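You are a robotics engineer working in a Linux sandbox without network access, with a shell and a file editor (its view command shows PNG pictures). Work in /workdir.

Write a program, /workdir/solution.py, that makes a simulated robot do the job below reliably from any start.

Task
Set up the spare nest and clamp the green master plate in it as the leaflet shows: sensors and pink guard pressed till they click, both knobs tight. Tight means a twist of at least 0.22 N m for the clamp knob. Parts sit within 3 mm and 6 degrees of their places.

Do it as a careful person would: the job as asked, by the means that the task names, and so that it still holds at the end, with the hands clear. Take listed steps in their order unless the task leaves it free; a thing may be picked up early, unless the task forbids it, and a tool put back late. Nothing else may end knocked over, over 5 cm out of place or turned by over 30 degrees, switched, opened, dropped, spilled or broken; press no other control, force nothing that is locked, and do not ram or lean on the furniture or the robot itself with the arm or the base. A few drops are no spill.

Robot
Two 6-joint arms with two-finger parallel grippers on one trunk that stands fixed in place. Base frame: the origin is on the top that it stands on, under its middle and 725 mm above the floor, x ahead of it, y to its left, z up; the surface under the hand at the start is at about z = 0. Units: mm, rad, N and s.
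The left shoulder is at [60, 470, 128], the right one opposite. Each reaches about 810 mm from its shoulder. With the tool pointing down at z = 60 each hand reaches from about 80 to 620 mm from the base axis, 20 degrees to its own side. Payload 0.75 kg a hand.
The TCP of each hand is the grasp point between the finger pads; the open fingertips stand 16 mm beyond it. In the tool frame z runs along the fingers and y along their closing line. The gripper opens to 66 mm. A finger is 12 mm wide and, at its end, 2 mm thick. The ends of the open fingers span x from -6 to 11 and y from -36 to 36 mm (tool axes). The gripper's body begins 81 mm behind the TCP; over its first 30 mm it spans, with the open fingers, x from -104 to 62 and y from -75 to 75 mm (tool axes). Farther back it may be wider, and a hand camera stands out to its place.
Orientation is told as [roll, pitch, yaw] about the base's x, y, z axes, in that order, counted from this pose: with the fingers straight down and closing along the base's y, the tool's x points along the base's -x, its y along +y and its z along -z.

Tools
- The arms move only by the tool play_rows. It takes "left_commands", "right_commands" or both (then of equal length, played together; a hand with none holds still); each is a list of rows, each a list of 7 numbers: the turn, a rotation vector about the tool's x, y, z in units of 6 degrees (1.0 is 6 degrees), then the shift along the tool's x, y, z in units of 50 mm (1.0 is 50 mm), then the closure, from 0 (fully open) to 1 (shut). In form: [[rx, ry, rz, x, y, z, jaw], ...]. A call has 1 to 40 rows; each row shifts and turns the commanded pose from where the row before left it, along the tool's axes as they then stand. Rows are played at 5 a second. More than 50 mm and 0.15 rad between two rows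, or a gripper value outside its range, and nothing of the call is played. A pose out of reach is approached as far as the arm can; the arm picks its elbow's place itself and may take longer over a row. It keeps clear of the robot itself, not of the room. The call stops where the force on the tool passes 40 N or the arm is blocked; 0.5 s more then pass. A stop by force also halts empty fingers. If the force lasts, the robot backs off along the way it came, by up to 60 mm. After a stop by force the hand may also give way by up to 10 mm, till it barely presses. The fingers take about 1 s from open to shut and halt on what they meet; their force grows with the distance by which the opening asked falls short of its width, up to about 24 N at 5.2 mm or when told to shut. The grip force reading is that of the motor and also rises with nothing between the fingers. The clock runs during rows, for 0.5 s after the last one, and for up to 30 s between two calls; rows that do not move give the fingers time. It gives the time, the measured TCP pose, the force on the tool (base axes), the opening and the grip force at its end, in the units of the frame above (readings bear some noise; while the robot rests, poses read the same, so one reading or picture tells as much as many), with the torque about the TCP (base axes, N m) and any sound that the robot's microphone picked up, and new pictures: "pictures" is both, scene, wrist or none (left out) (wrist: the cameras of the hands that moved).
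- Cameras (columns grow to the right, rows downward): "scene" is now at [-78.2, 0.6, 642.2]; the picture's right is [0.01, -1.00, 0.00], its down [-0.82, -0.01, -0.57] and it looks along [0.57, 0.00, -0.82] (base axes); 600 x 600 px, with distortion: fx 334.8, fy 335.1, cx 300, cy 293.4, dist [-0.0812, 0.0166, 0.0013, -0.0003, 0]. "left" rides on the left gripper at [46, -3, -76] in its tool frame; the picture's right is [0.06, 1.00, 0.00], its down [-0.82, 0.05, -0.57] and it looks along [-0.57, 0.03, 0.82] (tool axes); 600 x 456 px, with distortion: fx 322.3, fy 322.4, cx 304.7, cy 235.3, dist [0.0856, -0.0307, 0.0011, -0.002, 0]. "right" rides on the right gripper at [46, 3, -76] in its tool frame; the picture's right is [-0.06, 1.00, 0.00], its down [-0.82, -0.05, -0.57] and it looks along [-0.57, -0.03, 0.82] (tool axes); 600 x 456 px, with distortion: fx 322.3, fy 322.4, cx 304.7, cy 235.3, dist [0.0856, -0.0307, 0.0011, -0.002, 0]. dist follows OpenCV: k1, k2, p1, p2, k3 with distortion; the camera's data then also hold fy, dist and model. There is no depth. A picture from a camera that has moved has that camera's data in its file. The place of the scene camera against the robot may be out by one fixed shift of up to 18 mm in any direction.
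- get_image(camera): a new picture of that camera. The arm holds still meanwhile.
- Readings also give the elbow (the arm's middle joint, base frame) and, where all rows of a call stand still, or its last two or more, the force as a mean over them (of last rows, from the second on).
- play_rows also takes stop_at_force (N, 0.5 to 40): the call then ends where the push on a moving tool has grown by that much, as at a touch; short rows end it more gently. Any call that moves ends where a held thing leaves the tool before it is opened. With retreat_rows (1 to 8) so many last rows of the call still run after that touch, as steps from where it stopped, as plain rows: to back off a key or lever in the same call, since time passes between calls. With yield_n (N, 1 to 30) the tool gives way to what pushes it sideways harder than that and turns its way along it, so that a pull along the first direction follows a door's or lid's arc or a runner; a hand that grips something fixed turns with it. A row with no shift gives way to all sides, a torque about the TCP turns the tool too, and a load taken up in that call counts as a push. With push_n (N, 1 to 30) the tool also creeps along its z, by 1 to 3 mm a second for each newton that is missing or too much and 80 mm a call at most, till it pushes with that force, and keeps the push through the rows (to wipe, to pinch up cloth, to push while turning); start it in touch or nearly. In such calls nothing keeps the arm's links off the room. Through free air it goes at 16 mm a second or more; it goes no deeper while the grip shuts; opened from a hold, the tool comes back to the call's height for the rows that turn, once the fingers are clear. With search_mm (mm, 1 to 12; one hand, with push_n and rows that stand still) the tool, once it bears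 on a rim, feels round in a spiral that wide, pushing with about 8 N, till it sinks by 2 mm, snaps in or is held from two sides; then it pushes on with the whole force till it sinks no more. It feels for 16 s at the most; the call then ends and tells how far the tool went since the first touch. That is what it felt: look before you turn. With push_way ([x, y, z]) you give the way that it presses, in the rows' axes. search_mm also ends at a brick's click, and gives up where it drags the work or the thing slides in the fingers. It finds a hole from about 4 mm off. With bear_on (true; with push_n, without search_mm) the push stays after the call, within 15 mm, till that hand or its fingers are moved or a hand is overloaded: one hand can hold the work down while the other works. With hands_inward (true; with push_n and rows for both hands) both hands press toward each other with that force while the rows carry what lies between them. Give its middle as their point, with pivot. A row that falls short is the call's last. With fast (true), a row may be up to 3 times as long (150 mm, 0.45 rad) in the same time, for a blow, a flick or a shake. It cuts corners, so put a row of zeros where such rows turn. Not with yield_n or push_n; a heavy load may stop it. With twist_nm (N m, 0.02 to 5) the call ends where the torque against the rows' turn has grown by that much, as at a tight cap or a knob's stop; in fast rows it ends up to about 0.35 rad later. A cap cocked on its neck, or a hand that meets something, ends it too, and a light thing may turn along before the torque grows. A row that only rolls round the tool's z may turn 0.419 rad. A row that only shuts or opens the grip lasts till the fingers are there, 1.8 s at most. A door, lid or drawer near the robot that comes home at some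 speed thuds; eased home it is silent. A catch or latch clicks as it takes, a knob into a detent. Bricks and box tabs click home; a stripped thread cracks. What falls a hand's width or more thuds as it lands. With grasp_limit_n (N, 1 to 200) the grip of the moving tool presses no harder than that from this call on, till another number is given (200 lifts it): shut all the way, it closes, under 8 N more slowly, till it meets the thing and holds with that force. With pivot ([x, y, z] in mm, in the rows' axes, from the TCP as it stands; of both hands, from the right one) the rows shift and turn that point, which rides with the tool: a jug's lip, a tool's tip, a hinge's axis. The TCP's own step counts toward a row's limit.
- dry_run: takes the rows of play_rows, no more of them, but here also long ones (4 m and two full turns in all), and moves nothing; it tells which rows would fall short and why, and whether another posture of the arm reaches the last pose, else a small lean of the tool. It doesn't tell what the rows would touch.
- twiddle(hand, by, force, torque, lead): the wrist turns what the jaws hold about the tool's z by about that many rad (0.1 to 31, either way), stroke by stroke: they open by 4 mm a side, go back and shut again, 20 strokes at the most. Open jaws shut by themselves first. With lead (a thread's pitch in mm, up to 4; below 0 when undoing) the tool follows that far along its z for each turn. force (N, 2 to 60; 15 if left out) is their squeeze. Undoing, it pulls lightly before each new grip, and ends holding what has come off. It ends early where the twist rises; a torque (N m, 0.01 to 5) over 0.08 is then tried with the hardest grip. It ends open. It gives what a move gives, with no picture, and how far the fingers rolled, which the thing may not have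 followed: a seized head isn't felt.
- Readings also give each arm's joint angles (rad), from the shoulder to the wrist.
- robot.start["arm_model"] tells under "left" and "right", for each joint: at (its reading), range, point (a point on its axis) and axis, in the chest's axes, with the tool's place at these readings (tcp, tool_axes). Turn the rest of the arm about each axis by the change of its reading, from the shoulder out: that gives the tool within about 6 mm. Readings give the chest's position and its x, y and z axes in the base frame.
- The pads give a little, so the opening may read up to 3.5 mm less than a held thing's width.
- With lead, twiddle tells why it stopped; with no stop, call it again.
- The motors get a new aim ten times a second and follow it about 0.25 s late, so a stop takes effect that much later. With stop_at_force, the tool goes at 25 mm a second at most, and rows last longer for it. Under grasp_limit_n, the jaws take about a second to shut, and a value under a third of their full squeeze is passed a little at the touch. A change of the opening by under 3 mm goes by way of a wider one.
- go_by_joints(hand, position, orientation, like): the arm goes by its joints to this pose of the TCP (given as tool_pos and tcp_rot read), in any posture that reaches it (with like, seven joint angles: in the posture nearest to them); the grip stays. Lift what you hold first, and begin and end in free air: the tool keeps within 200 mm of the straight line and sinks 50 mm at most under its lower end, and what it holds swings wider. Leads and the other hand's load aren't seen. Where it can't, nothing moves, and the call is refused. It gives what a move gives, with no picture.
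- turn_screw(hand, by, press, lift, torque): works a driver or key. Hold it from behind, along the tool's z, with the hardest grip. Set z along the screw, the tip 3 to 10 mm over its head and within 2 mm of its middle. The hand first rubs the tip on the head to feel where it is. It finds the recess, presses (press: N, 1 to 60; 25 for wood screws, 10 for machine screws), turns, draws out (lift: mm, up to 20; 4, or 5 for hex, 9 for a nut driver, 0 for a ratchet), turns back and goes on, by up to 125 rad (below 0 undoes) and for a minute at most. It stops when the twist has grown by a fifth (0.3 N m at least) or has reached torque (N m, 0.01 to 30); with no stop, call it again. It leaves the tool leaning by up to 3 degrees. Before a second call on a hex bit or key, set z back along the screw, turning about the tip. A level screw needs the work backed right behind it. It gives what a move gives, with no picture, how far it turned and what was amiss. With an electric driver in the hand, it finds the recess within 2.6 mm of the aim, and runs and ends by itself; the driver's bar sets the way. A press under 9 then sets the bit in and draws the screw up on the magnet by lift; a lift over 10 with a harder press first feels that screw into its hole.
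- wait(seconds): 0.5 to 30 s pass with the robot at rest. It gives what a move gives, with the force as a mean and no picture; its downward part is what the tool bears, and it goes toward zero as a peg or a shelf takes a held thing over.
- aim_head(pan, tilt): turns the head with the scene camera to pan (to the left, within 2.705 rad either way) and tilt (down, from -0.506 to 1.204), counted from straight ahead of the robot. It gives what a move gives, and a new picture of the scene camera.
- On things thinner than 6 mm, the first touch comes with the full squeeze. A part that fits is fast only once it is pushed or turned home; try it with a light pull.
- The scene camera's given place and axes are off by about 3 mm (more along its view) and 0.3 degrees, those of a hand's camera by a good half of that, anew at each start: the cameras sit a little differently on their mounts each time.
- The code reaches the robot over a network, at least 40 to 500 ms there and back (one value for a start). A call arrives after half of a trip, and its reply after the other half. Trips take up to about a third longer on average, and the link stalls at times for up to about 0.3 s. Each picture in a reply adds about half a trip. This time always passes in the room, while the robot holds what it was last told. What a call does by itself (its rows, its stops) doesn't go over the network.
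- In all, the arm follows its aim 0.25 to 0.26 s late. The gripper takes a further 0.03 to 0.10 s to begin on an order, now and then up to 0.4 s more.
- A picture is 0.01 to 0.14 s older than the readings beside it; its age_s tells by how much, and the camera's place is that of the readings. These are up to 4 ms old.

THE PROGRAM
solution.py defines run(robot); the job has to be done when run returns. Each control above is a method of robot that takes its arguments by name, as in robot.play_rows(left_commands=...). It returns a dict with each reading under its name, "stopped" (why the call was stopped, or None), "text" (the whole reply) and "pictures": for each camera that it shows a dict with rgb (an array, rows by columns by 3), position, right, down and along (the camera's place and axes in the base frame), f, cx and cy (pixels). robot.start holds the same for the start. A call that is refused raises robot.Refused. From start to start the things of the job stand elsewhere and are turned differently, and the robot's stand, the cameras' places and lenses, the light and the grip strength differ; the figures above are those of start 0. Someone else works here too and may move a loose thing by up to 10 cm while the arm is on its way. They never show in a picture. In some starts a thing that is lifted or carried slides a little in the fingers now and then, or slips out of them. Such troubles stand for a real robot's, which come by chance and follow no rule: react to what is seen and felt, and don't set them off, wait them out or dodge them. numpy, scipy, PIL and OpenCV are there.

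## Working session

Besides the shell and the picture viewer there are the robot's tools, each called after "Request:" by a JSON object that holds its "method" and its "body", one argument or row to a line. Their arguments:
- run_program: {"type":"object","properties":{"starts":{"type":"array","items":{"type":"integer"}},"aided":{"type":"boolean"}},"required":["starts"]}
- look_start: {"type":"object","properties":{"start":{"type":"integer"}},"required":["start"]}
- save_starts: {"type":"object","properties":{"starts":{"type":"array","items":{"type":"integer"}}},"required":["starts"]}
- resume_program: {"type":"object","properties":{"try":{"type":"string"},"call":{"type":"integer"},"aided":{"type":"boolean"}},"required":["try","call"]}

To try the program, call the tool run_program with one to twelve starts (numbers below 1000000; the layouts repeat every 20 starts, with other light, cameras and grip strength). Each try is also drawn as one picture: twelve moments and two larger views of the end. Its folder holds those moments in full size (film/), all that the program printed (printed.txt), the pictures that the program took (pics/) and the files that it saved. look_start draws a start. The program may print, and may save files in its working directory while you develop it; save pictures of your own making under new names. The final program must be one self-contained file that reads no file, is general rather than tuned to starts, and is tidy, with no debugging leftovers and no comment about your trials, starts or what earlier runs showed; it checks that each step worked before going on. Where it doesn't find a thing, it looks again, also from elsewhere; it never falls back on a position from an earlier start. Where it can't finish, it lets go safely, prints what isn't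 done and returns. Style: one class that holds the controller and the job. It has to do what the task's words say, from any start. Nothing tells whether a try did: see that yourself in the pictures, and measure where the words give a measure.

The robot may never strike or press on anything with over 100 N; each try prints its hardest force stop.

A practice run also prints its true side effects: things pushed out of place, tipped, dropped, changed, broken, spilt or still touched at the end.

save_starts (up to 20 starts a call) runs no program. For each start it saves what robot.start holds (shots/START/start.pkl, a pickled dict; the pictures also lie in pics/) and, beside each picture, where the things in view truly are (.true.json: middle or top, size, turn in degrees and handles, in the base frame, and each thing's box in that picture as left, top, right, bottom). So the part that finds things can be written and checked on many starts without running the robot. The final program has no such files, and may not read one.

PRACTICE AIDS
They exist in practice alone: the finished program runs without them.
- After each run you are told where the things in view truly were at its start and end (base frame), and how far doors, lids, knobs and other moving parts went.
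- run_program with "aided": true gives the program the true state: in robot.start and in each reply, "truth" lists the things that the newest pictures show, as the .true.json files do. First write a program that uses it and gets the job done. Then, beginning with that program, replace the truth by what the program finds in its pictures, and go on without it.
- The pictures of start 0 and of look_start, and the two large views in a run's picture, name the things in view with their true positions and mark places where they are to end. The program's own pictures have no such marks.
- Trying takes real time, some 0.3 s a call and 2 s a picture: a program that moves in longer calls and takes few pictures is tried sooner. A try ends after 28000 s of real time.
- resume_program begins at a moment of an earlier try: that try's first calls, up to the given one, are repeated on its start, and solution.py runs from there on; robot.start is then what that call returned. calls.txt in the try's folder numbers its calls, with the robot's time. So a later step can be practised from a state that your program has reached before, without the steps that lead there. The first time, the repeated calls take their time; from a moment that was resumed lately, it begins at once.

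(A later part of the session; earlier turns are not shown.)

```bash
cd /workdir && cat src/m_job.py src/n_handle.py
```

```text
class NestJob:
    """Drives both arms through the leaflet's steps."""

    def __init__(self, robot):
        self.robot = robot
        self.arms = {hand: self.new_arm(hand) for hand in HANDS}
        self.take_readings(robot.start)
        for arm in self.arms.values():
            arm.aim = arm.q + np.mean(dead_band(arm.q), 0)
        self.nest = None
        self.scene_pose = None
        self.furniture = []
        self.parts = []

    def new_arm(self, hand):
        start = self.robot.start
        shoulder = np.add(start["chest position"], start["arm_model"][hand]["point"][1])
        mount = inverse(tool_reading(start, hand)) @ camera_pose(start["pictures"][hand])
        return SimpleNamespace(shoulder=shoulder, mount=mount, errors=np.zeros(18), sightings=[], jaw=0.0, held=None)

    # ------------------------------------------------------------------------ readings

    def take_readings(self, reply):
        for hand, arm in self.arms.items():
            arm.q = joints_for(arm.shoulder, tool_reading(reply, hand))
            arm.opening = reply[hand + "_grip_width"]
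            arm.force = np.array(reply[hand + "_contact_force"])

    def tool(self, hand, q=None):
        """Where the tool truly is at these joint readings (by default the present ones)."""
        arm = self.arms[hand]
        return true_tool(arm.shoulder, arm.errors, arm.q if q is None else q)

    def joints(self, hand, tool):
        """The joint readings at which the tool is truly at this pose."""
        arm = self.arms[hand]
        q = joints_for(arm.shoulder + arm.errors[9:12], tool)
        return q - joint_errors(arm.errors, q)

    def reaches(self, hand, tool, margin=0.0):
        q = self.joints(hand, tool)
        return bool(((q > JOINT_LOW + margin) & (q < JOINT_HIGH - margin)).all())

    def look(self, hand):
        arm = self.arms[hand]
        tool = self.tool(hand)
        view = view_of(self.robot.get_image(camera=hand)["pictures"][hand], tool @ nudged(arm.mount, arm.errors[12:]))
        mask_fingers(view, tool, arm.opening)
        return view

    def things(self, *but):
        """All that stands in the room, as far as it is known."""
        standing = [part for part in self.parts if not any(part is arm.held for arm in self.arms.values())]
        return [thing for thing in self.furniture + standing if not any(thing is other for other in but)]

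    # ------------------------------------------------------------------------ moving

    def play(self, hand, aims, rest=1, **options):
        """Commands these joint aims, one a row, and then holds still for some rows."""
        arm = self.arms[hand]
        rows, pose = [], arm_frames(arm.shoulder, arm.aim)[2]
        for aim in aims:
            target = arm_frames(arm.shoulder, aim)[2]
            step = difference(target, pose)
            count = int(max(np.linalg.norm(step[:3]) / 48, np.linalg.norm(step[3:]) / 0.145)) + 1
            for _ in range(count):
                turning, shifting = (step[3:] / count) @ pose[:3, :3], (step[:3] / count) @ pose[:3, :3]
                rows.append([*map(float, turning / np.radians(6)), *map(float, shifting / 50), arm.jaw])
                pose = nudged(pose, step / count)
            arm.aim = aim
        rows += [[0.0] * 6 + [arm.jaw]] * rest
        for first in range(0, len(rows), 40):
            reply = self.robot.play_rows(**{hand + "_commands": rows[first:first + 40]}, **options)
            self.take_readings(reply)
            if reply["stopped"]:
                arm.aim = arm.q + np.mean(dead_band(arm.q), 0)
                break
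        return reply

    def leading(self, hand, route):
        """Aims that lead each joint through the route by as much as its friction holds it back."""
        arm = self.arms[hand]
        aims, reached, lead = [], arm.q, arm.aim - arm.q
        for target in route:
            backwards, forwards = dead_band(target)
            moves = np.abs(target - reached) > SMALLEST_MOVE
            lead = np.where(moves, np.where(target > reached, forwards, backwards), np.clip(lead, backwards, forwards))
            reached = np.where(moves, target, reached)
            aims.append(target + lead)
        return aims

    def follow(self, hand, route, exact=False):
        """Moves through free air along these joint readings.

        The robot's solver stops up to a millimetre short of a row. In an exact move a slight
        rocking of the wrist keeps it working.
        """
        arm = self.arms[hand]
        aims = np.array(self.leading(hand, [*route, route[-1]]))
        if exact:
            aims[-2::-2, 5] += 0.028
        reply = self.play(hand, aims, rest=0)
        if reply["stopped"]:
            raise RuntimeError(f"the {hand} arm was stopped: {reply['stopped']}")
        arm.aim = arm.q + np.clip(arm.aim - arm.q, *dead_band(arm.q))

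    def paced(self, hand, corners, pace):
        """Joint readings along a polyline, pace mm a row at most, easing in and out."""
        dense = np.concatenate([np.linspace(a, b, 8, endpoint=False) for a, b in zip(corners, corners[1:])] + [corners[-1:]])
        tools = [self.tool(hand, q) for q in dense]
        steps = np.array([difference(b, a) for a, b in zip(tools, tools[1:])])
        lengths = np.maximum(np.linalg.norm(steps[:, :3], axis=1), 300 * np.linalg.norm(steps[:, 3:], axis=1))
        along = np.r_[0, np.cumsum(lengths + 1e-9)]
        count = int(along[-1] / pace) + 3
        speeds = np.minimum(np.minimum(np.arange(count), np.arange(count)[::-1]) + 0.5, 2.5)
        return np.array([np.interp(np.cumsum(speeds) / speeds.sum() * along[-1], along, joint) for joint in dense.T]).T

    def straight(self, hand, goal):
        """Joint readings along the straight line from the tool to the goal."""
        start = self.tool(hand)
        step = difference(goal, start)
        shares = np.linspace(0, 1, int(np.linalg.norm(step[:3]) / 12) + 2)[1:]
        return [self.arms[hand].q] + [np.clip(self.joints(hand, nudged(start, share * step)), JOINT_LOW - 0.12, JOINT_HIGH + 0.06)
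                                      for share in shares]

    def glide(self, hand, goal, pace=14):
        self.follow(hand, self.paced(hand, self.straight(hand, goal), pace), exact=True)

    def swept_points(self, hand):
        arm = self.arms[hand]
        points = gripper_points(arm.opening)
        return np.r_[points, carry(arm.grip, surface_points(arm.held.shape))] if arm.held else points

    def raised(self, hand, q, lift):
        """The joint readings with the tool higher, and drawn in as far as the reach demands."""
        tool = shift(z=lift) @ self.tool(hand, q)
        wrist = tool[:3, 3] - HAND_LENGTH * tool[:3, 2] - self.arms[hand].shoulder
        excess = max(np.hypot(*wrist[:2]) - np.sqrt(max(588 ** 2 - wrist[2] ** 2, 0)), 0)
        return np.clip(self.joints(hand, shift(*-excess * unit(wrist[:2])) @ tool), JOINT_LOW, JOINT_HIGH) if lift else q

    def travel(self, hand, goal, pace=38):
        """Goes to the goal by the lowest route that keeps well clear of everything."""
        ends = self.arms[hand].q, np.clip(self.joints(hand, goal), JOINT_LOW - 0.1, JOINT_HIGH + 0.05)
        points, things = self.swept_points(hand), self.things()

        def room(q):
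            return clearance(carry(self.tool(hand, q), points), things)

        wanted = min(22, room(ends[0]) - 3, room(ends[1]) - 3)
        routes = []
        for lifts in sorted(((a, b) for a in (0, 40, 90, 160) for b in (0, 40, 90, 160)), key=sum):
            tops = [self.raised(hand, q, lift) for q, lift in zip(ends, lifts)]
            route = self.paced(hand, [ends[0], *tops, ends[1]], pace)
            across = self.paced(hand, tops, 18)
            margin = min(min(map(room, route)) - wanted, min(map(room, across)) - max(wanted, min(22, len(across) * 2.5)))
            routes.append((margin, route))
            if margin >= 0:
                break
        self.follow(hand, max(routes, key=lambda option: option[0])[1])

    def settle(self, hand, goal, point, tolerance=0.6, height_tolerance=2.5):
        """Brings a point (in tool axes) over its goal, the last bit with the light joints alone."""
        arm = self.arms[hand]
        weights = np.array([1, 1, 0.3, 25, 25, 100])

        def miss(q):
            return difference(goal @ shift(*point), self.tool(hand, q) @ shift(*point))

        for _ in range(4):
            error = miss(arm.q)
            off_height = abs(error[2]) > height_tolerance
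            if not off_height and np.hypot(*error[:2]) < tolerance and abs(error[5]) < 0.012:
                break
            heavy = [2] if error[2] < 0 else [1]
            used = [0, 3, 4, 5] + (heavy if off_height else [])
            slopes = np.array([error - miss(arm.q + 1e-3 * np.eye(6)[joint]) for joint in used]).T / 1e-3
            change = np.zeros(6)
            change[used] = np.linalg.lstsq(slopes * weights[:, None], error * weights * [1, 1, 0.8 * off_height, 0, 0, 1], rcond=None)[0]
            self.follow(hand, [arm.q + change * 0.6, arm.q + change], exact=True)

    def set_opening(self, hand, opening, **options):
        self.arms[hand].jaw = float(np.clip(1 - opening / FULL_OPENING, 0, 1))
        return self.play(hand, [], **options)

    def park(self, hand):
        shoulder = self.arms[hand].shoulder
        goal = reaching(shoulder, shoulder + [250, 0, 190], lean=0.1)
        if np.abs(self.joints(hand, goal) - self.arms[hand].q).max() > 0.15:
            self.travel(hand, goal)

    # ------------------------------------------------------------------------ calibration

    def find_nest(self):
        """Finds the nest in the scene picture, and levels that camera on it."""
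        picture = self.robot.get_image(camera="scene")["pictures"]["scene"]
        view = view_of(picture, camera_pose(picture))
        pose = shift(400, 0, 0)
        edges = outline(view, NEST, pose)
        pose = best_poses(view, edges, poses_around(pose, pose[:3, 3], span(88, 8), span(144, 8), 0, 0, 0, span(0.3, 0.06)), 3)[0]
        pose = best_poses(view, edges, poses_around(pose, pose[:3, 3], span(10, 2), span(6, 2), span(16, 8), 0, 0, span(0.04, 0.02)), 1.2)[0]
        fit = fit_shape([view], NEST, pose @ shift(z=-pose[2, 3]), [30, 30, 12, 0.006, 0.006, 0.1], pose[:3, 3], start=pose, reaches=(3, 2, 1.5, 1.5))
        level = shift(*fit.pose[:2, 3]) @ turn(z=heading(fit.pose))
        self.scene_pose = level @ inverse(fit.pose) @ view.pose
        self.nest = SimpleNamespace(kind="nest", shape=NEST, pose=level)
        self.furniture = [self.nest, SimpleNamespace(kind="bench", shape=box(2000, 2000, 50, z=-50), pose=np.eye(4))]

    def sight_nest(self, hand, doubt):
        """Measures the hand camera's pose on the nest; doubt is the angle by which it may be out."""
        view = self.look(hand)
        eye, things = view.pose[:3, 3], self.things(self.nest)
        edges = outline(view, NEST, self.nest.pose, things)
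        turns = [span(doubt, doubt / 7)] * 3
        starts = best_poses(view, edges, poses_around(self.nest.pose, self.tool(hand)[:3, 3], 0, 0, 0, *turns), 1 + 22 * doubt, 4)
        reaches = [reach for reach in (16, 10, 6) if reach < 3 + 100 * doubt] + [4, 3, 2, 1.5]
        fit = max((fit_shape([view], NEST, self.nest.pose, [30] * 3 + [0.15] * 3, eye, things, start, reaches) for start in starts),
                  key=lambda trial: trial.count)
        self.note('sight', hand, view, fit)
        if fit.share < 0.55 or fit.count < 80:
            return False
        arm = self.arms[hand]
        arm.sightings.append((arm.q, self.nest.pose @ inverse(fit.pose) @ view.pose))
        self.fit_errors(arm)
        return True

    @staticmethod
    def fit_errors(arm):
        to_tool = inverse(arm.mount)

        def misses(scaled):
            errors = scaled * ERROR_SPREAD
            seat = nudged(arm.mount, errors[12:]) @ to_tool
            steps = [difference(true_tool(arm.shoulder, errors, q) @ seat, camera @ to_tool) for q, camera in arm.sightings]
            return np.r_[np.ravel(steps / np.array([0.6] * 3 + [0.003] * 3)), scaled]

        arm.errors = least_squares(misses, arm.errors / ERROR_SPREAD, loss="soft_l1", f_scale=2.5).x * ERROR_SPREAD

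    def calibrate(self, hand):
        arm = self.arms[hand]
        toward = unit((self.nest.pose[:3, 3] - arm.shoulder) * [1, 1, 0])
        inward = np.sign(arm.shoulder[1])
        for back, aside, height, lean, roll in CALIBRATION_VIEWS:
            point = self.nest.pose[:3, 3] - back * toward + aside * inward * np.cross(UP, toward) + height * UP
            goal = reaching(arm.shoulder, point, lean, roll * inward)
            if self.reaches(hand, goal):
                self.travel(hand, goal)
                self.sight_nest(hand, (0.15, 0.06, 0.03)[min(len(arm.sightings), 2)])
        if len(arm.sightings) < 3:
            raise RuntimeError(f"the {hand} camera did not recognise the nest")
        self.park(hand)

    def note(self, *args):
        pass

    # ------------------------------------------------------------------------ planning

    def strain(self, hand, tool):
        """How awkward this tool pose is for the arm; None if it cannot work there."""
        lean = np.arccos(np.clip(-tool[2, 2], -1, 1))
        if lean > 1.15 or abs(tool[2, 1]) > 0.5:
            return None
        q, above = self.joints(hand, tool), self.joints(hand, shift(z=APPROACH) @ tool)
        if (np.minimum(q, above) < JOINT_LOW).any() or (np.maximum(q, above) > JOINT_HIGH).any():
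            return None
        return 4 * lean ** 2 + 8 * tool[2, 1] ** 2 + 4 * max(1.0 - q[2], 0) ** 2 + 0.03 * q[5] ** 2 + 0.5 * q[3] ** 2

    def crowding(self, tool, opening, things):
        """A penalty for things near the gripper on its way down to this pose; None if it would hit one."""
        points = carry(tool, gripper_points(opening))
        tips = gripper_points(opening)[:, 2] > -8
        tall = [thing for thing in things if thing.kind != "bench"]
        at_tips = min(clearance(points[tips] + lift * UP, tall) for lift in (0, 20, 40))
        at_body = min(clearance(points[~tips] + lift * UP, things) for lift in (0, APPROACH))
        if at_tips < 0.3 or at_body < 5:
            return None
        return 0.5 * max(1 - at_tips / 6, 0) + 1.0 * max(1 - at_body / 22, 0) ** 2

    def best_pose(self, hand, poses, grasp, things):
        """Of equivalent poses of a part, the one that is easiest for this grasp, with its cost."""
        strains = [(self.strain(hand, pose @ grasp.tool), index) for index, pose in enumerate(poses)]
        best = (np.inf, None)
        for strain, index in sorted(entry for entry in strains if entry[0] is not None):
            if strain >= best[0]:
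                break
            crowding = self.crowding(poses[index] @ grasp.tool, grasp.width + FINGER_PLAY, things)
            if crowding is not None and strain + crowding < best[0]:
                best = strain + crowding, poses[index]
        return best

    def best_carry(self, part, goals, hands=HANDS, pitches=PITCHES):
        """The easiest way for one hand to take the part and set it down at one of the goal poses."""
        things = self.things(part)
        starts = [part.pose @ symmetry for symmetry in KINDS[part.kind].symmetries]
        best = SimpleNamespace(cost=np.inf)
        for grasp in grasps_of(KINDS[part.kind], pitches):
            for hand in hands:
                bounds = [min((strain for pose in poses if (strain := self.strain(hand, pose @ grasp.tool)) is not None), default=np.inf)
                          for poses in (starts, goals)]
                if sum(bounds) < best.cost:
                    (taking, start), (setting, goal) = (self.best_pose(hand, poses, grasp, things) for poses in (starts, goals))
                    if taking + setting < best.cost:
                        best = SimpleNamespace(cost=taking + setting, hand=hand, grasp=grasp, start=start, goal=goal)
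        return best

    # ------------------------------------------------------------------------ handling

    def measure(self, view, part, reach):
        """Refits a standing part that lies within reach of where it is thought to be."""
        kind, others = KINDS[part.kind], self.things(part)
        middle = carry(part.pose, kind.middle)
        others = [thing for thing in others if thing.kind != "bench" and np.linalg.norm(thing.pose[:3, 3] - middle) < 300]
        edges = outline(view, part.shape, part.pose, others)
        if len(edges) < 15:
            return None
        turns = 0 if kind.is_round else span(0.02 * reach, 0.05)
        shifts = span(reach, max(reach / 12, 0.7))
        starts = best_poses(view, edges, poses_around(part.pose, middle, shifts, shifts, 0, 0, 0, turns), 1.5, 3)
        spread = [20, 20, 1.5, 0.006, 0.006, 0.3]
        fit = max((fit_shape([view], part.shape, part.pose, spread, middle, others, start) for start in starts), key=lambda trial: trial.count)
        self.note('measure', view, part, fit)
        return fit

    def measure_held(self, hand, view, spread):
        """Refits the held part between the fingers."""
        arm = self.arms[hand]
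        in_tool = SimpleNamespace(**{**vars(view), "pose": inverse(self.tool(hand)) @ view.pose})
        fit = fit_shape([in_tool], arm.held.shape, arm.grip, spread, np.array([0, 0, 5.0]), reaches=(8, 5, 3, 2, 1.5))
        self.note('held', in_tool, arm.held, fit)
        return fit

    def take(self, part, plan):
        hand, arm = plan.hand, self.arms[plan.hand]
        part.pose = plan.start
        arm.jaw = 0.0
        for height, reach in ((APPROACH + 15, 18), (24, 4)):
            goal = shift(z=height) @ part.pose @ plan.grasp.tool
            (self.travel if reach > 10 else self.glide)(hand, goal)
            part.pose = self.measure(self.look(hand), part, reach).pose
            arm.jaw = 1 - min((plan.grasp.width + FINGER_PLAY + 6) / FULL_OPENING, 1)
        goal = part.pose @ plan.grasp.tool
        self.glide(hand, shift(z=2) @ goal)
        self.settle(hand, goal, [0, 0, 5], 1.0)
        self.note('pre', hand, difference(goal, self.tool(hand)))
        self.set_opening(hand, 0, rest=2)
        arm.held, arm.grip = part, inverse(self.tool(hand)) @ part.pose
        self.glide(hand, shift(z=APPROACH) @ self.tool(hand), pace=20)
        arm.grip = self.measure_held(hand, self.look(hand), [1.5, 1.5, 1.5, 0.04, 0.04, 0.04]).pose

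    def hover(self, hand, goal, mouth):
        """Brings the held part, by eye, to just above where it meets its seat; gives the seat as seen."""
        arm = self.arms[hand]
        self.travel(hand, shift(z=mouth + 36) @ goal @ inverse(arm.grip))
        view = self.look(hand)
        arm.grip = self.measure_held(hand, view, [1.0, 1.0, 1.0, 0.03, 0.03, 0.03]).pose
        held = SimpleNamespace(shape=arm.held.shape, pose=self.tool(hand) @ arm.grip)
        fit = fit_shape([view], NEST, self.nest.pose, [1.5] * 3 + [0.004] * 3, goal[:3, 3], [held, *self.parts_on_nest()], reaches=(6, 4, 3, 2, 1.5))
        self.note('nest', view, self.nest, fit)
        goal = fit.pose @ inverse(self.nest.pose) @ goal
        above = shift(z=mouth + 6) @ goal @ inverse(arm.grip)
        self.glide(hand, above)
        self.settle(hand, above, arm.grip[:3, 3], height_tolerance=4)
        return goal

    def parts_on_nest(self):
        return [part for part in self.things() if part.kind in KINDS and np.linalg.norm(part.pose[:2, 3] - self.nest.pose[:2, 3]) < 220]

    def press(self, hand, force, rows=5, **options):
        """Lets the tool creep straight down till it pushes with this force."""
        arm = self.arms[hand]
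        reply = self.play(hand, [], rest=rows, push_n=force, push_way=(-self.tool(hand)[2, :3]).tolist(), **options)
        arm.aim = arm.q + np.mean(dead_band(arm.q), 0)
        return reply

    def release(self, hand):
        arm = self.arms[hand]
        arm.held.pose = self.tool(hand) @ arm.grip
        self.set_opening(hand, arm.opening + FINGER_PLAY, rest=2)
        arm.held = None
        self.glide(hand, shift(z=APPROACH) @ self.tool(hand), pace=20)
```

```bash
cd /workdir && cat dev/util.py dev/rec.py dev/aid.py dev/dry.py exp/e9.py mk.sh
```

```text
import sys,glob,pickle,json,os,time
for f in sorted(glob.glob('/workdir/src/[a-z]_*.py')): exec(compile(open(f).read(),f,'exec'))
sys.path.insert(0,'/workdir/lib')
np.set_printoptions(precision=2,suppress=True,linewidth=220)
def start(i): return pickle.load(open(f'/workdir/shots/{i}/start.pkl','rb'))
def truth(i):
    T={}
    for cam in ['scene','left','right']:
        for t in json.load(open(f'/workdir/shots/{i}/pics/000_{cam}.true.json'))['things']: T[(t['name'],tuple(t['centre']))]=t
    return list(T.values())
def tile(ims,cols,f='/workdir/tmp/a.png'):
    h=max(i.shape[0] for i in ims);w=max(i.shape[1] for i in ims)
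    ims=[cv2.copyMakeBorder(i,0,h-i.shape[0],0,w-i.shape[1],0) for i in ims]; ims+=[ims[0]*0]*((-len(ims))%cols)
    cv2.imwrite(f,np.vstack([np.hstack(ims[i:i+cols]) for i in range(0,len(ims),cols)]))
def draw(view,items,scale=1,crop=None,pad=25):
    im=np.ascontiguousarray(view.rgb[...,::-1]).astype('u1'); o=np.zeros(2)
    if crop is not None:
        c=project(view,crop[0]); r=crop[1]; o=np.round(c-r)
        im=cv2.warpAffine(im,np.array([[scale,0,-o[0]*scale],[0,scale,-o[1]*scale]],float),(int(2*r*scale),)*2,flags=cv2.INTER_CUBIC)
    elif scale!=1: im=cv2.warpAffine(im,np.array([[scale,0,0],[0,scale,0]],float),(int(im.shape[1]*scale),int(im.shape[0]*scale)),flags=cv2.INTER_LINEAR)
    for k,(shape,pose) in enumerate(items):
        e=outline(view,shape,pose)
        for u in project(view,carry(pose,e[:,0])): cv2.circle(im,tuple(np.round((u-o)*scale*8).astype(int)),6,[(0,255,0),(0,255,255),(255,0,255)][k%3],-1,cv2.LINE_AA,3)
    return np.ascontiguousarray(im[::-1,::-1]) if view.rgb.shape[0]<600 else im
def label(im,t): return cv2.putText(im,str(t),(4,14),0,.45,(0,255,255),1,cv2.LINE_AA)
def calls(d):
    f=open(d+'/calls.pkl','rb'); L=[]
    while True:
        try: L.append(pickle.load(f))
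        except Exception: return L
class Done(BaseException): pass
class Replay:
    replay=1
    class Refused(Exception): pass
    def __init__(s,d,upto=10**9,strict=True):
        s.d=d; s.L=calls(d); s.n=0; s.start=s.L[0][2]; s.upto=upto; s.last=s.start; s.strict=strict
        for p in s.start['pictures'].values(): p['rgb']=cv2.imdecode(p['rgb'],1)
    def __getattr__(s,name):
        def call(**k):
            s.n+=1
            if s.n>=len(s.L) or s.n>s.upto: raise Done()
            n,a,o=s.L[s.n]
            if n!=name: print('diverged at',s.n,n,name); raise Done()
            if isinstance(o,str): raise s.Refused(o)
            for c,p in o['pictures'].items(): p['rgb']=cv2.imread(f'{s.d}/pics/{s.n:03d}_{c}.png')[...,::-1]
            s.last={**s.last,**o}
            return o
        return call
class Fake:
    """ideal arms, start pictures only: for catching errors before a run"""
    replay=1
    class Refused(Exception): pass
    def __init__(s,i):
        s.start=start(i); s.n=0; s.T={h:tool_reading(s.start,h) for h in HANDS}; s.o=dict(s.start); s.last=s.start; s.rows=0
        s.start['truth']=truth(i); s.Q={}
    def get_image(s,camera): s.n+=1; return {'pictures':{camera:s.start['pictures'][camera]},'truth':s.start['truth']}
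    def play_rows(s,**k):
        s.n+=1
        for h in HANDS:
            for r in k.get(h+'_commands',[]):
                s.rows+=1; s.T[h]=s.T[h]@shift(*np.array(r[3:6])*50)@turn(*np.array(r[:3])*np.radians(6)); s.o[h+'_grip_width']=66*(1-r[6])
            sh=np.array([60,470 if h=='left' else -470,128.]); c=joints_for(sh,s.T[h]); b,f=dead_band(c); s.Q[h]=q=np.clip(s.Q.get(h,c),c-f,c-b); T=arm_frames(sh,q)[2]
            s.o[h+'_tool_pos']=T[:3,3].tolist(); s.o[h+'_tcp_rot']=Rotation.from_matrix((T@TOOL_DOWN)[:3,:3]).as_euler('xyz').tolist()
        return dict(s.o)


import pickle as _pickle, time as _time, traceback as _tb
np.set_printoptions(precision=2, suppress=True, linewidth=220)
class _Rec:
    def __init__(s, robot):
        s._r = robot; s.start = robot.start; s.Refused = robot.Refused; s.n = 0; s.last = robot.start
        s._f = open('calls.pkl', 'wb'); s._put('start', {}, robot.start)
    def _put(s, name, k, o):
        if isinstance(o, dict):
            o = dict(o); o['pictures'] = {c: {**p, 'rgb': cv2.imencode('.png', np.asarray(p['rgb']))[1] if name == 'start' else None} for c, p in (o.get('pictures') or {}).items()}
        _pickle.dump((name, k, o), s._f); s._f.flush()
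    def __getattr__(s, name):
        def call(**k):
            s.n += 1
            try: o = getattr(s._r, name)(**k)
            except s.Refused as e:
                s._put(name, k, str(e)); raise
            s._put(name, k, o); s.last = {**s.last, **o}; return o
        return call
_run = run
def run(robot):
    _run(robot if 'replay' in vars(type(robot)) else _Rec(robot))
NAMES = {'nest pin': 'pin', 'guide post': 'post', 'long rest block': 'long block', 'medium rest block': 'medium block', 'short rest block': 'short block',
         'clamp pillar': 'pillar', 'clamp finger': 'finger', 'brass collar': 'collar', 'orange sensor': 'sensor', 'clamp knob': 'knob'}
def dbg_draw(view, shape, pose, name, text=''):
    P = project(view, carry(pose, outline(view, shape, pose)[:, 0]))
    im = np.ascontiguousarray(view.rgb[..., ::-1]).astype('u1')
    if len(P) == 0: P = np.array([[300., 228.]])
    c = (P.min(0)+P.max(0))/2; r = max(np.ptp(P, axis=0).max()/2+22, 40); k = 170/r; o = c-r
    im = cv2.warpAffine(im, np.array([[k, 0, -o[0]*k], [0, k, -o[1]*k]]), (340, 340), flags=cv2.INTER_LINEAR)
    for u in P: cv2.circle(im, tuple(np.round((u-o)*k*8).astype(int)), 5, (0, 255, 0), -1, cv2.LINE_AA, 3)
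    im = np.ascontiguousarray(im[::-1, ::-1]); cv2.putText(im, name+' '+text, (4, 14), 0, .45, (0, 255, 255), 1, cv2.LINE_AA)
    cv2.imwrite(f'dbg_{name}.jpg', im)
class Exp(NestJob):
    def log(self, *a):
        print(self.robot.n, *a, file=open('notes.txt', 'a'))
    def note(self, what, *a):
        if what in ('measure', 'held', 'nest'):
            view, part, fit = a
            self.log(what, part.kind, 'share %.2f n %d' % (fit.share, fit.count), 'step', fit.step[:3], np.degrees(fit.step[3:]), 'sd', np.sqrt(np.diag(fit.covariance))[:3])
            dbg_draw(view, part.shape, fit.pose, '%03d_%s' % (self.robot.n, what), '%.2f' % fit.share)
        elif what == 'pre': self.log(what, a[1][:3], np.degrees(a[1][3:]))
    def begin(j, hands=HANDS):
        j.furniture = [SimpleNamespace(kind='bench', shape=box(2000, 2000, 100), pose=np.eye(4))]
        for h in HANDS: j.park(h)
        j.find_nest()
        for h in hands: j.calibrate(h)
        off = j.nest.pose[:3, 3]-[405, 50, 0]
        T = {(t['name'], tuple(t['centre'])): t for t in j.robot.start['truth']+j.robot.last['truth']}
        for t in T.values():
            if t['name'] in NAMES:
                k = NAMES[t['name']]
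                j.parts.append(SimpleNamespace(kind=k, shape=SHAPES[k], pose=shift(t['centre'][0]+off[0], t['centre'][1]+off[1], t['foot_top_z'][0])@turn(z=np.radians(t['yaw']))))
        j.furniture += [SimpleNamespace(kind='wall', shape=box(100, 2000, 900), pose=shift(800, 0, 0)),
                        SimpleNamespace(kind='leaflet', shape=box(20, 430, 300, x=10), pose=shift(567, 45, 0)@turn(y=.594)),
                        SimpleNamespace(kind='pole', shape=turned([(60, 0), (60, 40), (40, 40), (40, 600)]), pose=shift(*off)),
                        SimpleNamespace(kind='rack', shape=box(125, 238, 15), pose=shift(510, -285, 0))]
    def say(j, tag, hand, goal, reply=None):
        a = j.arms[hand]; d = difference(j.tool(hand)@a.grip, goal)
        txt = '' if reply is None else ' | '.join(l for l in reply['text'].split('\n') if not l.startswith(('left', 'right', 'chest', 'head')))
        j.log(tag, d[:3], np.degrees(d[3:]), 'F', a.force, 'w', a.opening, txt)
exec(open('/workdir/dev/util.py').read()); exec(open('/workdir/dev/aid.py').read()); exec(open(sys.argv[1]).read())
r=Fake(int(sys.argv[2]) if len(sys.argv)>2 else 0)
os.makedirs('/tmp/dry',exist_ok=True); os.chdir('/tmp/dry'); os.system('rm -f *')
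Exp.sight_nest=lambda s,h,d: s.arms[h].sightings.append(0)
def _fit(views,shape,expected,*a,**k): return SimpleNamespace(pose=expected,share=1.,count=100,step=np.zeros(6),covariance=np.eye(6))
_fn=Exp.find_nest
def fn(s):
    global fit_shape
    _fn(s); fit_shape=_fit
Exp.find_nest=fn
t0=time.time(); run(r); print('calls',r.n,'rows',r.rows,'cpu',time.time()-t0); os.system('grep -v share notes.txt | cut -c1-150')
def run(robot):
    j = Exp(robot); j.begin(('right',))
    jobs = [('sensor', SOCKETS[1], 8), ('pin', PIN_HOLES[1], 0), ('pin', PIN_HOLES[2], 0), ('post', POST_HOLES[1], 0), ('pillar', (STUD_X, -144.5), 0)]
    done = []
    for kind, (x, y), click in jobs:
        seat = j.nest.pose@shift(x, y, 15 if kind == 'pillar' else 5)@turn(z=np.pi/2); mouth = 70 if kind == 'pillar' else 10
        part = [p for p in j.parts if p.kind == kind and not any(p is d for d in done)][0]; done.append(part)
        plan = j.best_carry(part, [seat@s for s in KINDS[kind].symmetries], ('right',)); h = plan.hand
        j.log('plan', kind, plan.cost, np.degrees(plan.grasp.pitch))
        j.take(part, plan); j.say('held', h, plan.goal)
        goal = j.hover(h, plan.goal, mouth); j.say('above', h, goal)
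        r = j.press(h, 6, 10); j.say('press', h, goal, r)
        if (j.tool(h)@j.arms[h].grip)[2, 3]-goal[2, 3] > 5:
            r = j.press(h, 10, 2, search_mm=5); j.say('search', h, goal, r)
        if click: r = j.press(h, 20, 10); j.say('click', h, goal, r)
        j.release(h); j.measure(j.look(h), part, 4)
    j.park('right'); robot.get_image(camera='scene')
#!/bin/sh
# usage: mk.sh [exp file]  -> dev build with recorder
cd /workdir; cat src/[a-z]_*.py "$@" dev/rec.py > solution.py; python -m py_compile solution.py
```

```bash
cd /workdir && python - <<'E'
s=open('dev/util.py').read()
s=s.replace("for f in sorted(glob.glob('/workdir/src/[a-z]_*.py')): exec(compile(open(f).read(),f,'exec'))",
"open('/tmp/all_src.py','w').write(''.join(open(f).read() for f in sorted(glob.glob('/workdir/src/[a-z]_*.py')))); exec(compile(open('/tmp/all_src.py').read(),'/tmp/all_src.py','exec'))")
open('dev/util.py','w').write(s)
E
python dev/dry.py exp/e9.py
```

```text
10 plan sensor 0.12467135503512586 -6.000000000000001
15 pre [ 0.1   0.11 -1.77] [ 0.03 -0.03  0.02]
18 held [ -29.12 -418.32   44.87] [ -0.04  -0.   -86.88] F [ 0.3  0.7 -0.6] w 0.0 
21 above [-0.04  0.01 15.87] [-0.01  0.01  0.  ] F [ 0.3  0.7 -0.6] w 0.0 
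22 press [-0.04  0.01 15.87] [-0.01  0.01  0.  ] F [ 0.3  0.7 -0.6] w 0.0 time_s: 0.0
23 search [-0.04  0.01 15.87] [-0.01  0.01  0.  ] F [ 0.3  0.7 -0.6] w 0.0 time_s: 0.0
24 click [-0.04  0.01 15.87] [-0.01  0.01  0.  ] F [ 0.3  0.7 -0.6] w 0.0 time_s: 0.0
27 plan pin 5.252164032606934e-06 0.0
32 pre [-0.12 -0.04 -1.86] [-0.    0.01  0.  ]
35 held [ -13.06 -343.15   44.92] [  0.01  -0.01 -40.87] F [ 0.3  0.7 -0.6] w 0.0 
38 above [ 0.    0.01 15.92] [-0.01  0.    0.  ] F [ 0.3  0.7 -0.6] w 0.0 
39 press [ 0.    0.01 15.92] [-0.01  0.    0.  ] F [ 0.3  0.7 -0.6] w 0.0 time_s: 0.0
40 search [ 0.    0.01 15.92] [-0.01  0.    0.  ] F [ 0.3  0.7 -0.6] w 0.0 time_s: 0.0
43 plan pin 0.6446527792979028 -12.000000000000002
48 pre [-0.67  0.25 -1.8 ] [0.07 0.16 0.09]
51 held [-263.05  -58.     44.99] [ -0.02  -0.18 -26.97] F [ 0.3  0.7 -0.6] w 0.0 
54 above [ 0.03  0.03 16.05] [ 0.01 -0.01 -0.  ] F [ 0.3  0.7 -0.6] w 0.0 
55 press [ 0.03  0.03 16.05] [ 0.01 -0.01 -0.  ] F [ 0.3  0.7 -0.6] w 0.0 time_s: 0.0
56 search [ 0.03  0.03 16.05] [ 0.01 -0.01 -0.  ] F [ 0.3  0.7 -0.6] w 0.0 time_s: 0.0
59 plan post 2.8788503599179203 -29.999999999999996
64 pre [-0.46  0.75 -1.91] [0.19 0.1  0.05]
67 held [   1.96 -321.59   50.11] [ -0.13  -0.17 -44.92] F [ 0.3  0.7 -0.6] w 0.0 
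70 above [-0.11  0.06 15.69] [-0.01  0.02  0.02] F [ 0.3  0.7 -0.6] w 0.0 
71 press [-0.11  0.06 15.69] [-0.01  0.02  0.02] F [ 0.3  0.7 -0.6] w 0.0 time_s: 0.0
72 search [-0.11  0.06 15.69] [-0.01  0.02  0.02] F [ 0.3  0.7 -0.6] w 0.0 time_s: 0.0
75 plan pillar 0.10464455022892634 0.0
80 pre [ 0.34  0.31 -1.47] [ 0.08 -0.03 -0.03]
83 held [-231.31  -34.85   34.66] [-0.06  0.03  9.13] F [ 0.3  0.7 -0.6] w 0.0 
86 above [ 0.02 -0.02 75.81] [-0.02  0.01 -0.  ] F [ 0.3  0.7 -0.6] w 0.0 
87 press [ 0.02 -0.02 75.81] [-0.02  0.01 -0.  ] F [ 0.3  0.7 -0.6] w 0.0 time_s: 0.0
88 search [ 0.02 -0.02 75.81] [-0.02  0.01 -0.  ] F [ 0.3  0.7 -0.6] w 0.0 time_s: 0.0
calls 93 rows 514 cpu 13.627564191818237
```

View /workdir/start0/pics/000_scene.png

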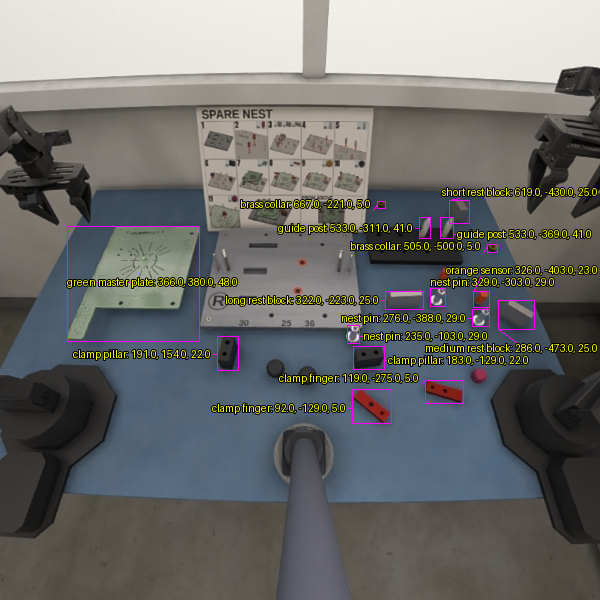

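View /workdir/tmp/leaflet.png

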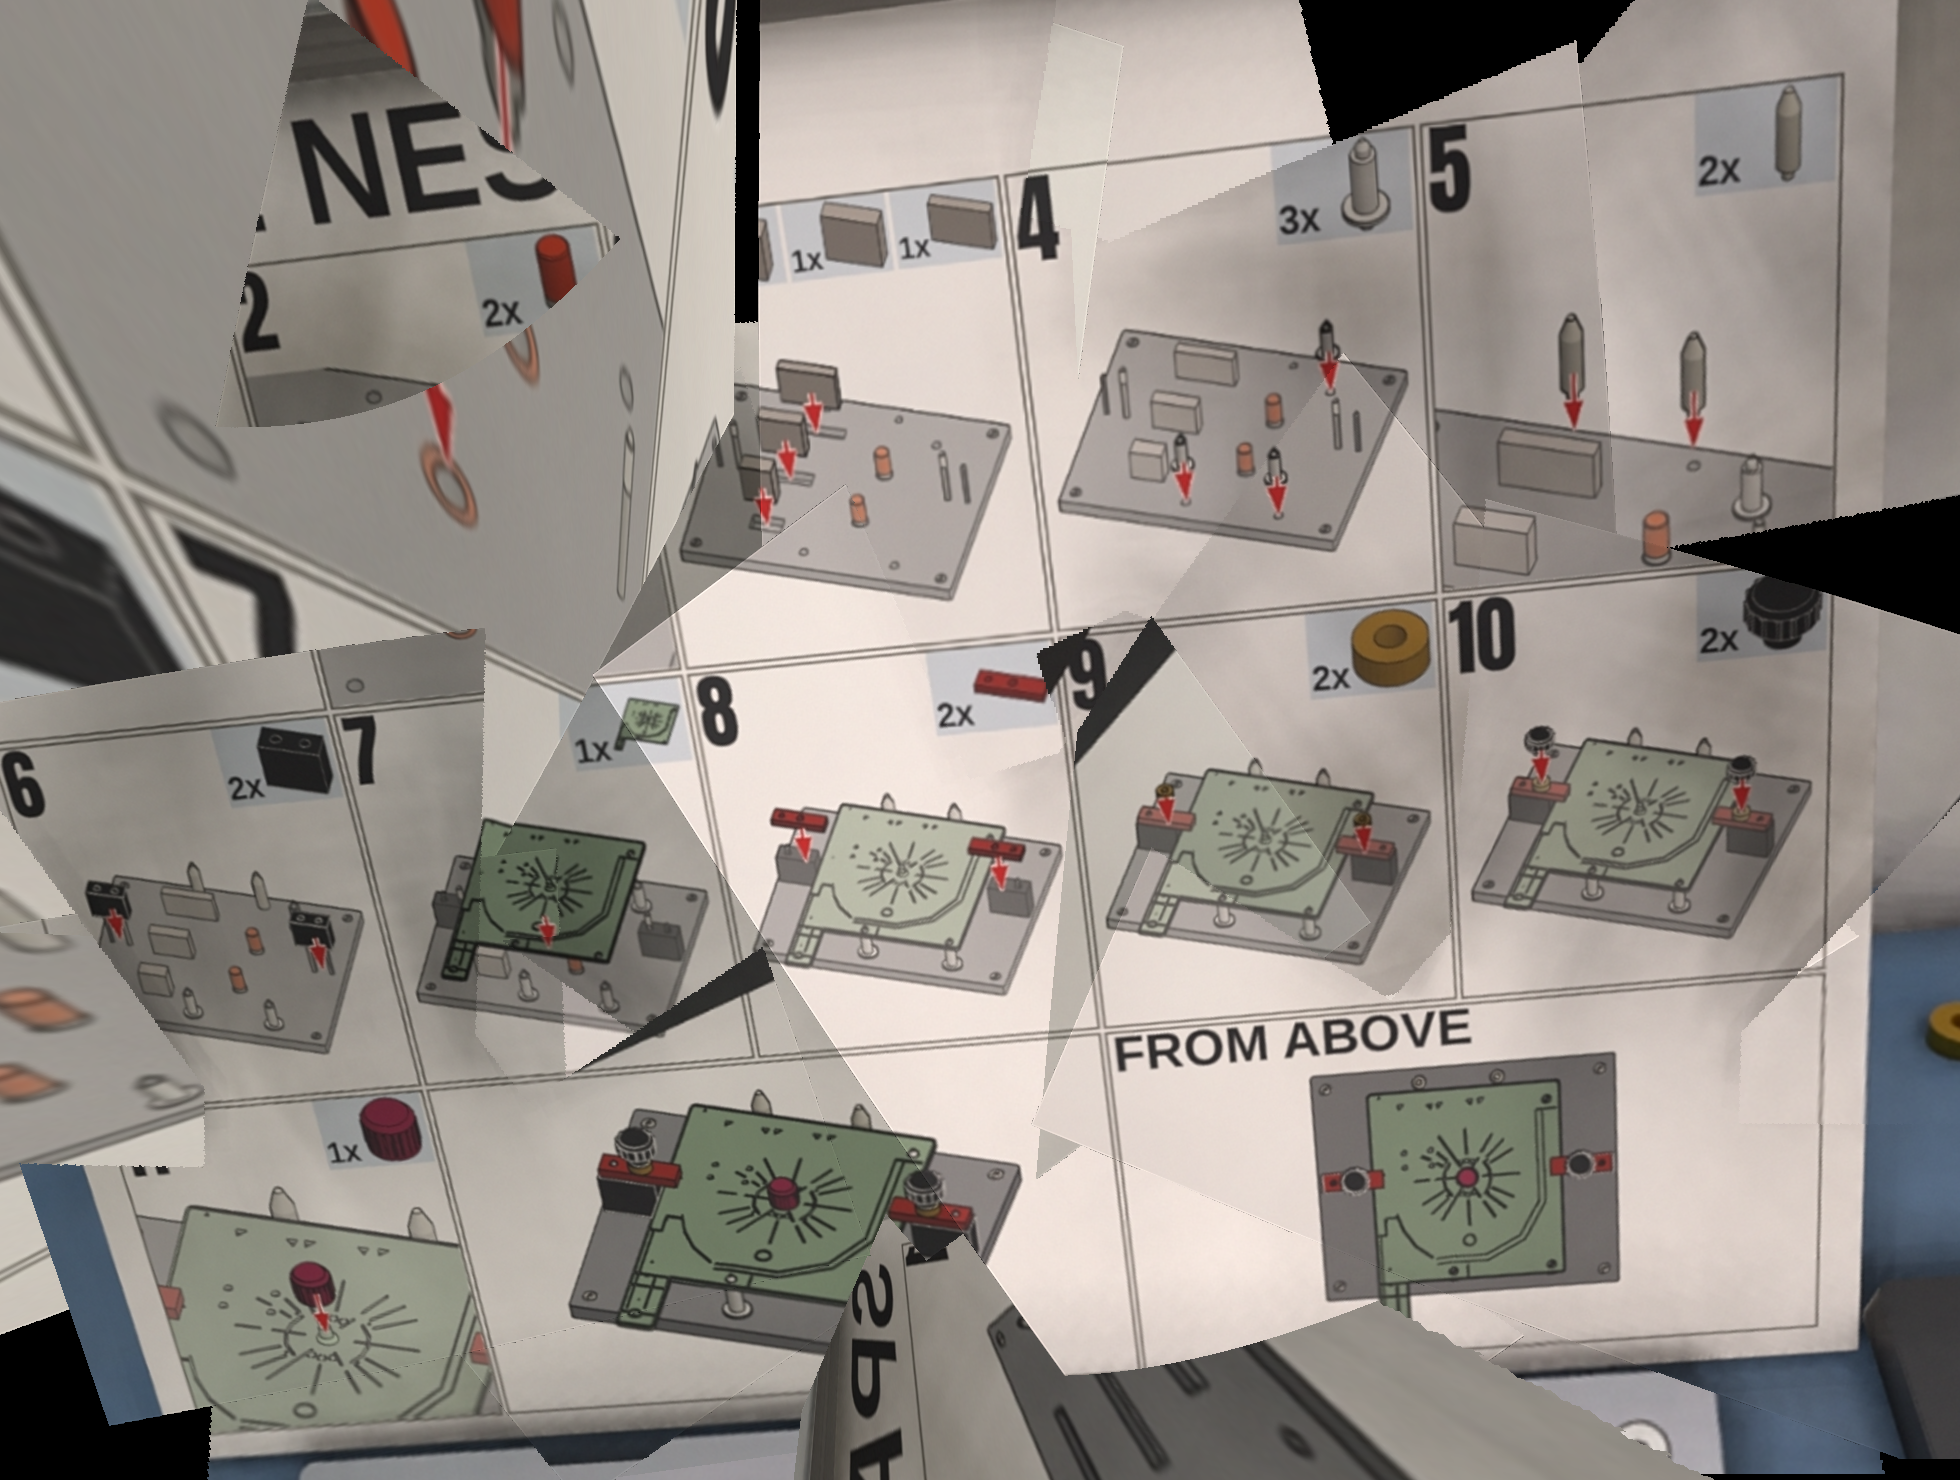

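```bash
cd /workdir && ./mk.sh dev/aid.py exp/e9.py
```

```text
(no output)
```

Request:
{"method": "run_program", "body": {
  "starts": [0],
  "aided": true
}}

```text
start 0: the program crashed; ended at 240 s after 114 calls; force stops 0; side effects: none; picture: runs/013_start0/film.png
truly, at the start (base frame, mm): nest pin middle [276.0, -388.0, 29.0], turned 64.0 degrees; nest pin middle [235.0, -103.0, 29.0], turned 138.0 degrees; nest pin middle [329.0, -303.0, 29.0], turned 164.0 degrees; guide post middle [533.0, -311.0, 41.0], turned -90.0 degrees; guide post middle [533.0, -369.0, 41.0], turned -90.0 degrees; long rest block middle [322.0, -223.0, 25.0], turned 94.0 degrees; medium rest block middle [286.0, -473.0, 25.0], turned 49.0 degrees; short rest block middle [619.0, -430.0, 25.0], turned -171.0 degrees; clamp pillar middle [183.0, -129.0, 22.0], turned 99.0 degrees; clamp finger middle [92.0, -129.0, 5.0], turned -132.0 degrees; brass collar middle [505.0, -500.0, 5.0], turned -103.0 degrees; clamp pillar middle [191.0, 154.0, 22.0], turned 174.0 degrees; clamp finger middle [119.0, -275.0, 5.0], turned 72.0 degrees; brass collar middle [667.0, -221.0, 5.0], turned 161.0 degrees; green master plate middle [366.0, 380.0, 48.0], turned -90.0 degrees; orange sensor middle [326.0, -403.0, 23.0], turned -132.0 degrees
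truly, at the end (base frame, mm): nest pin middle [284.0, -45.0, 34.0], turned 104.0 degrees; nest pin middle [495.0, -45.0, 34.0], turned 165.0 degrees; nest pin middle [329.0, -303.0, 29.0], turned 164.0 degrees; guide post middle [486.0, -12.0, 24.0], turned -95.0 degrees; guide post middle [533.0, -369.0, 41.0], turned -90.0 degrees; long rest block middle [322.0, -223.0, 25.0], turned 94.0 degrees; medium rest block middle [286.0, -473.0, 25.0], turned 49.0 degrees; short rest block middle [619.0, -430.0, 25.0], turned -171.0 degrees; clamp pillar middle [361.0, -200.0, 12.0], turned 119.0 degrees; clamp finger middle [92.0, -129.0, 5.0], turned -132.0 degrees; brass collar middle [505.0, -500.0, 5.0], turned -103.0 degrees; clamp pillar middle [191.0, 154.0, 22.0], turned 174.0 degrees; clamp finger middle [119.0, -275.0, 5.0], turned 72.0 degrees; green master plate middle [366.0, 380.0, 48.0], turned -90.0 degrees; orange sensor middle [350.0, 15.0, 28.0], turned -44.0 degrees; orange sensor middle [392.0, -332.0, 23.0], turned 104.0 degrees
Traceback (most recent call last):
  File "solution.py", line 1018, in run
    _run(robot if 'replay' in vars(type(robot)) else _Rec(robot))
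    ~~~~^^^^^^^^^^^^^^^^^^^^^^^^^^^^^^^^^^^^^^^^^^^^^^^^^^^^^^^^^
  File "solution.py", line 989, in run
    goal = j.hover(h, plan.goal, mouth); j.say('above', h, goal)
  File "solution.py", line 910, in hover
    self.travel(hand, shift(z=mouth + 36) @ goal @ inverse(arm.grip))
    ~~~~~~~~~~~^^^^^^^^^^^^^^^^^^^^^^^^^^^^^^^^^^^^^^^^^^^^^^^^^^^^^^
  File "solution.py", line 718, in travel
    self.follow(hand, max(routes, key=lambda option: option[0])[1])
    ~~~~~~~~~~~^^^^^^^^^^^^^^^^^^^^^^^^^^^^^^^^^^^^^^^^^^^^^^^^^^^^
  File "solution.py", line 663, in follow
    raise RuntimeError(f"the {hand} arm was stopped: {reply['stopped']}")
RuntimeError: the right arm was stopped: stopped in row 10 (right hand): the held thing left the tool; the commanded pose is now the measured one
```

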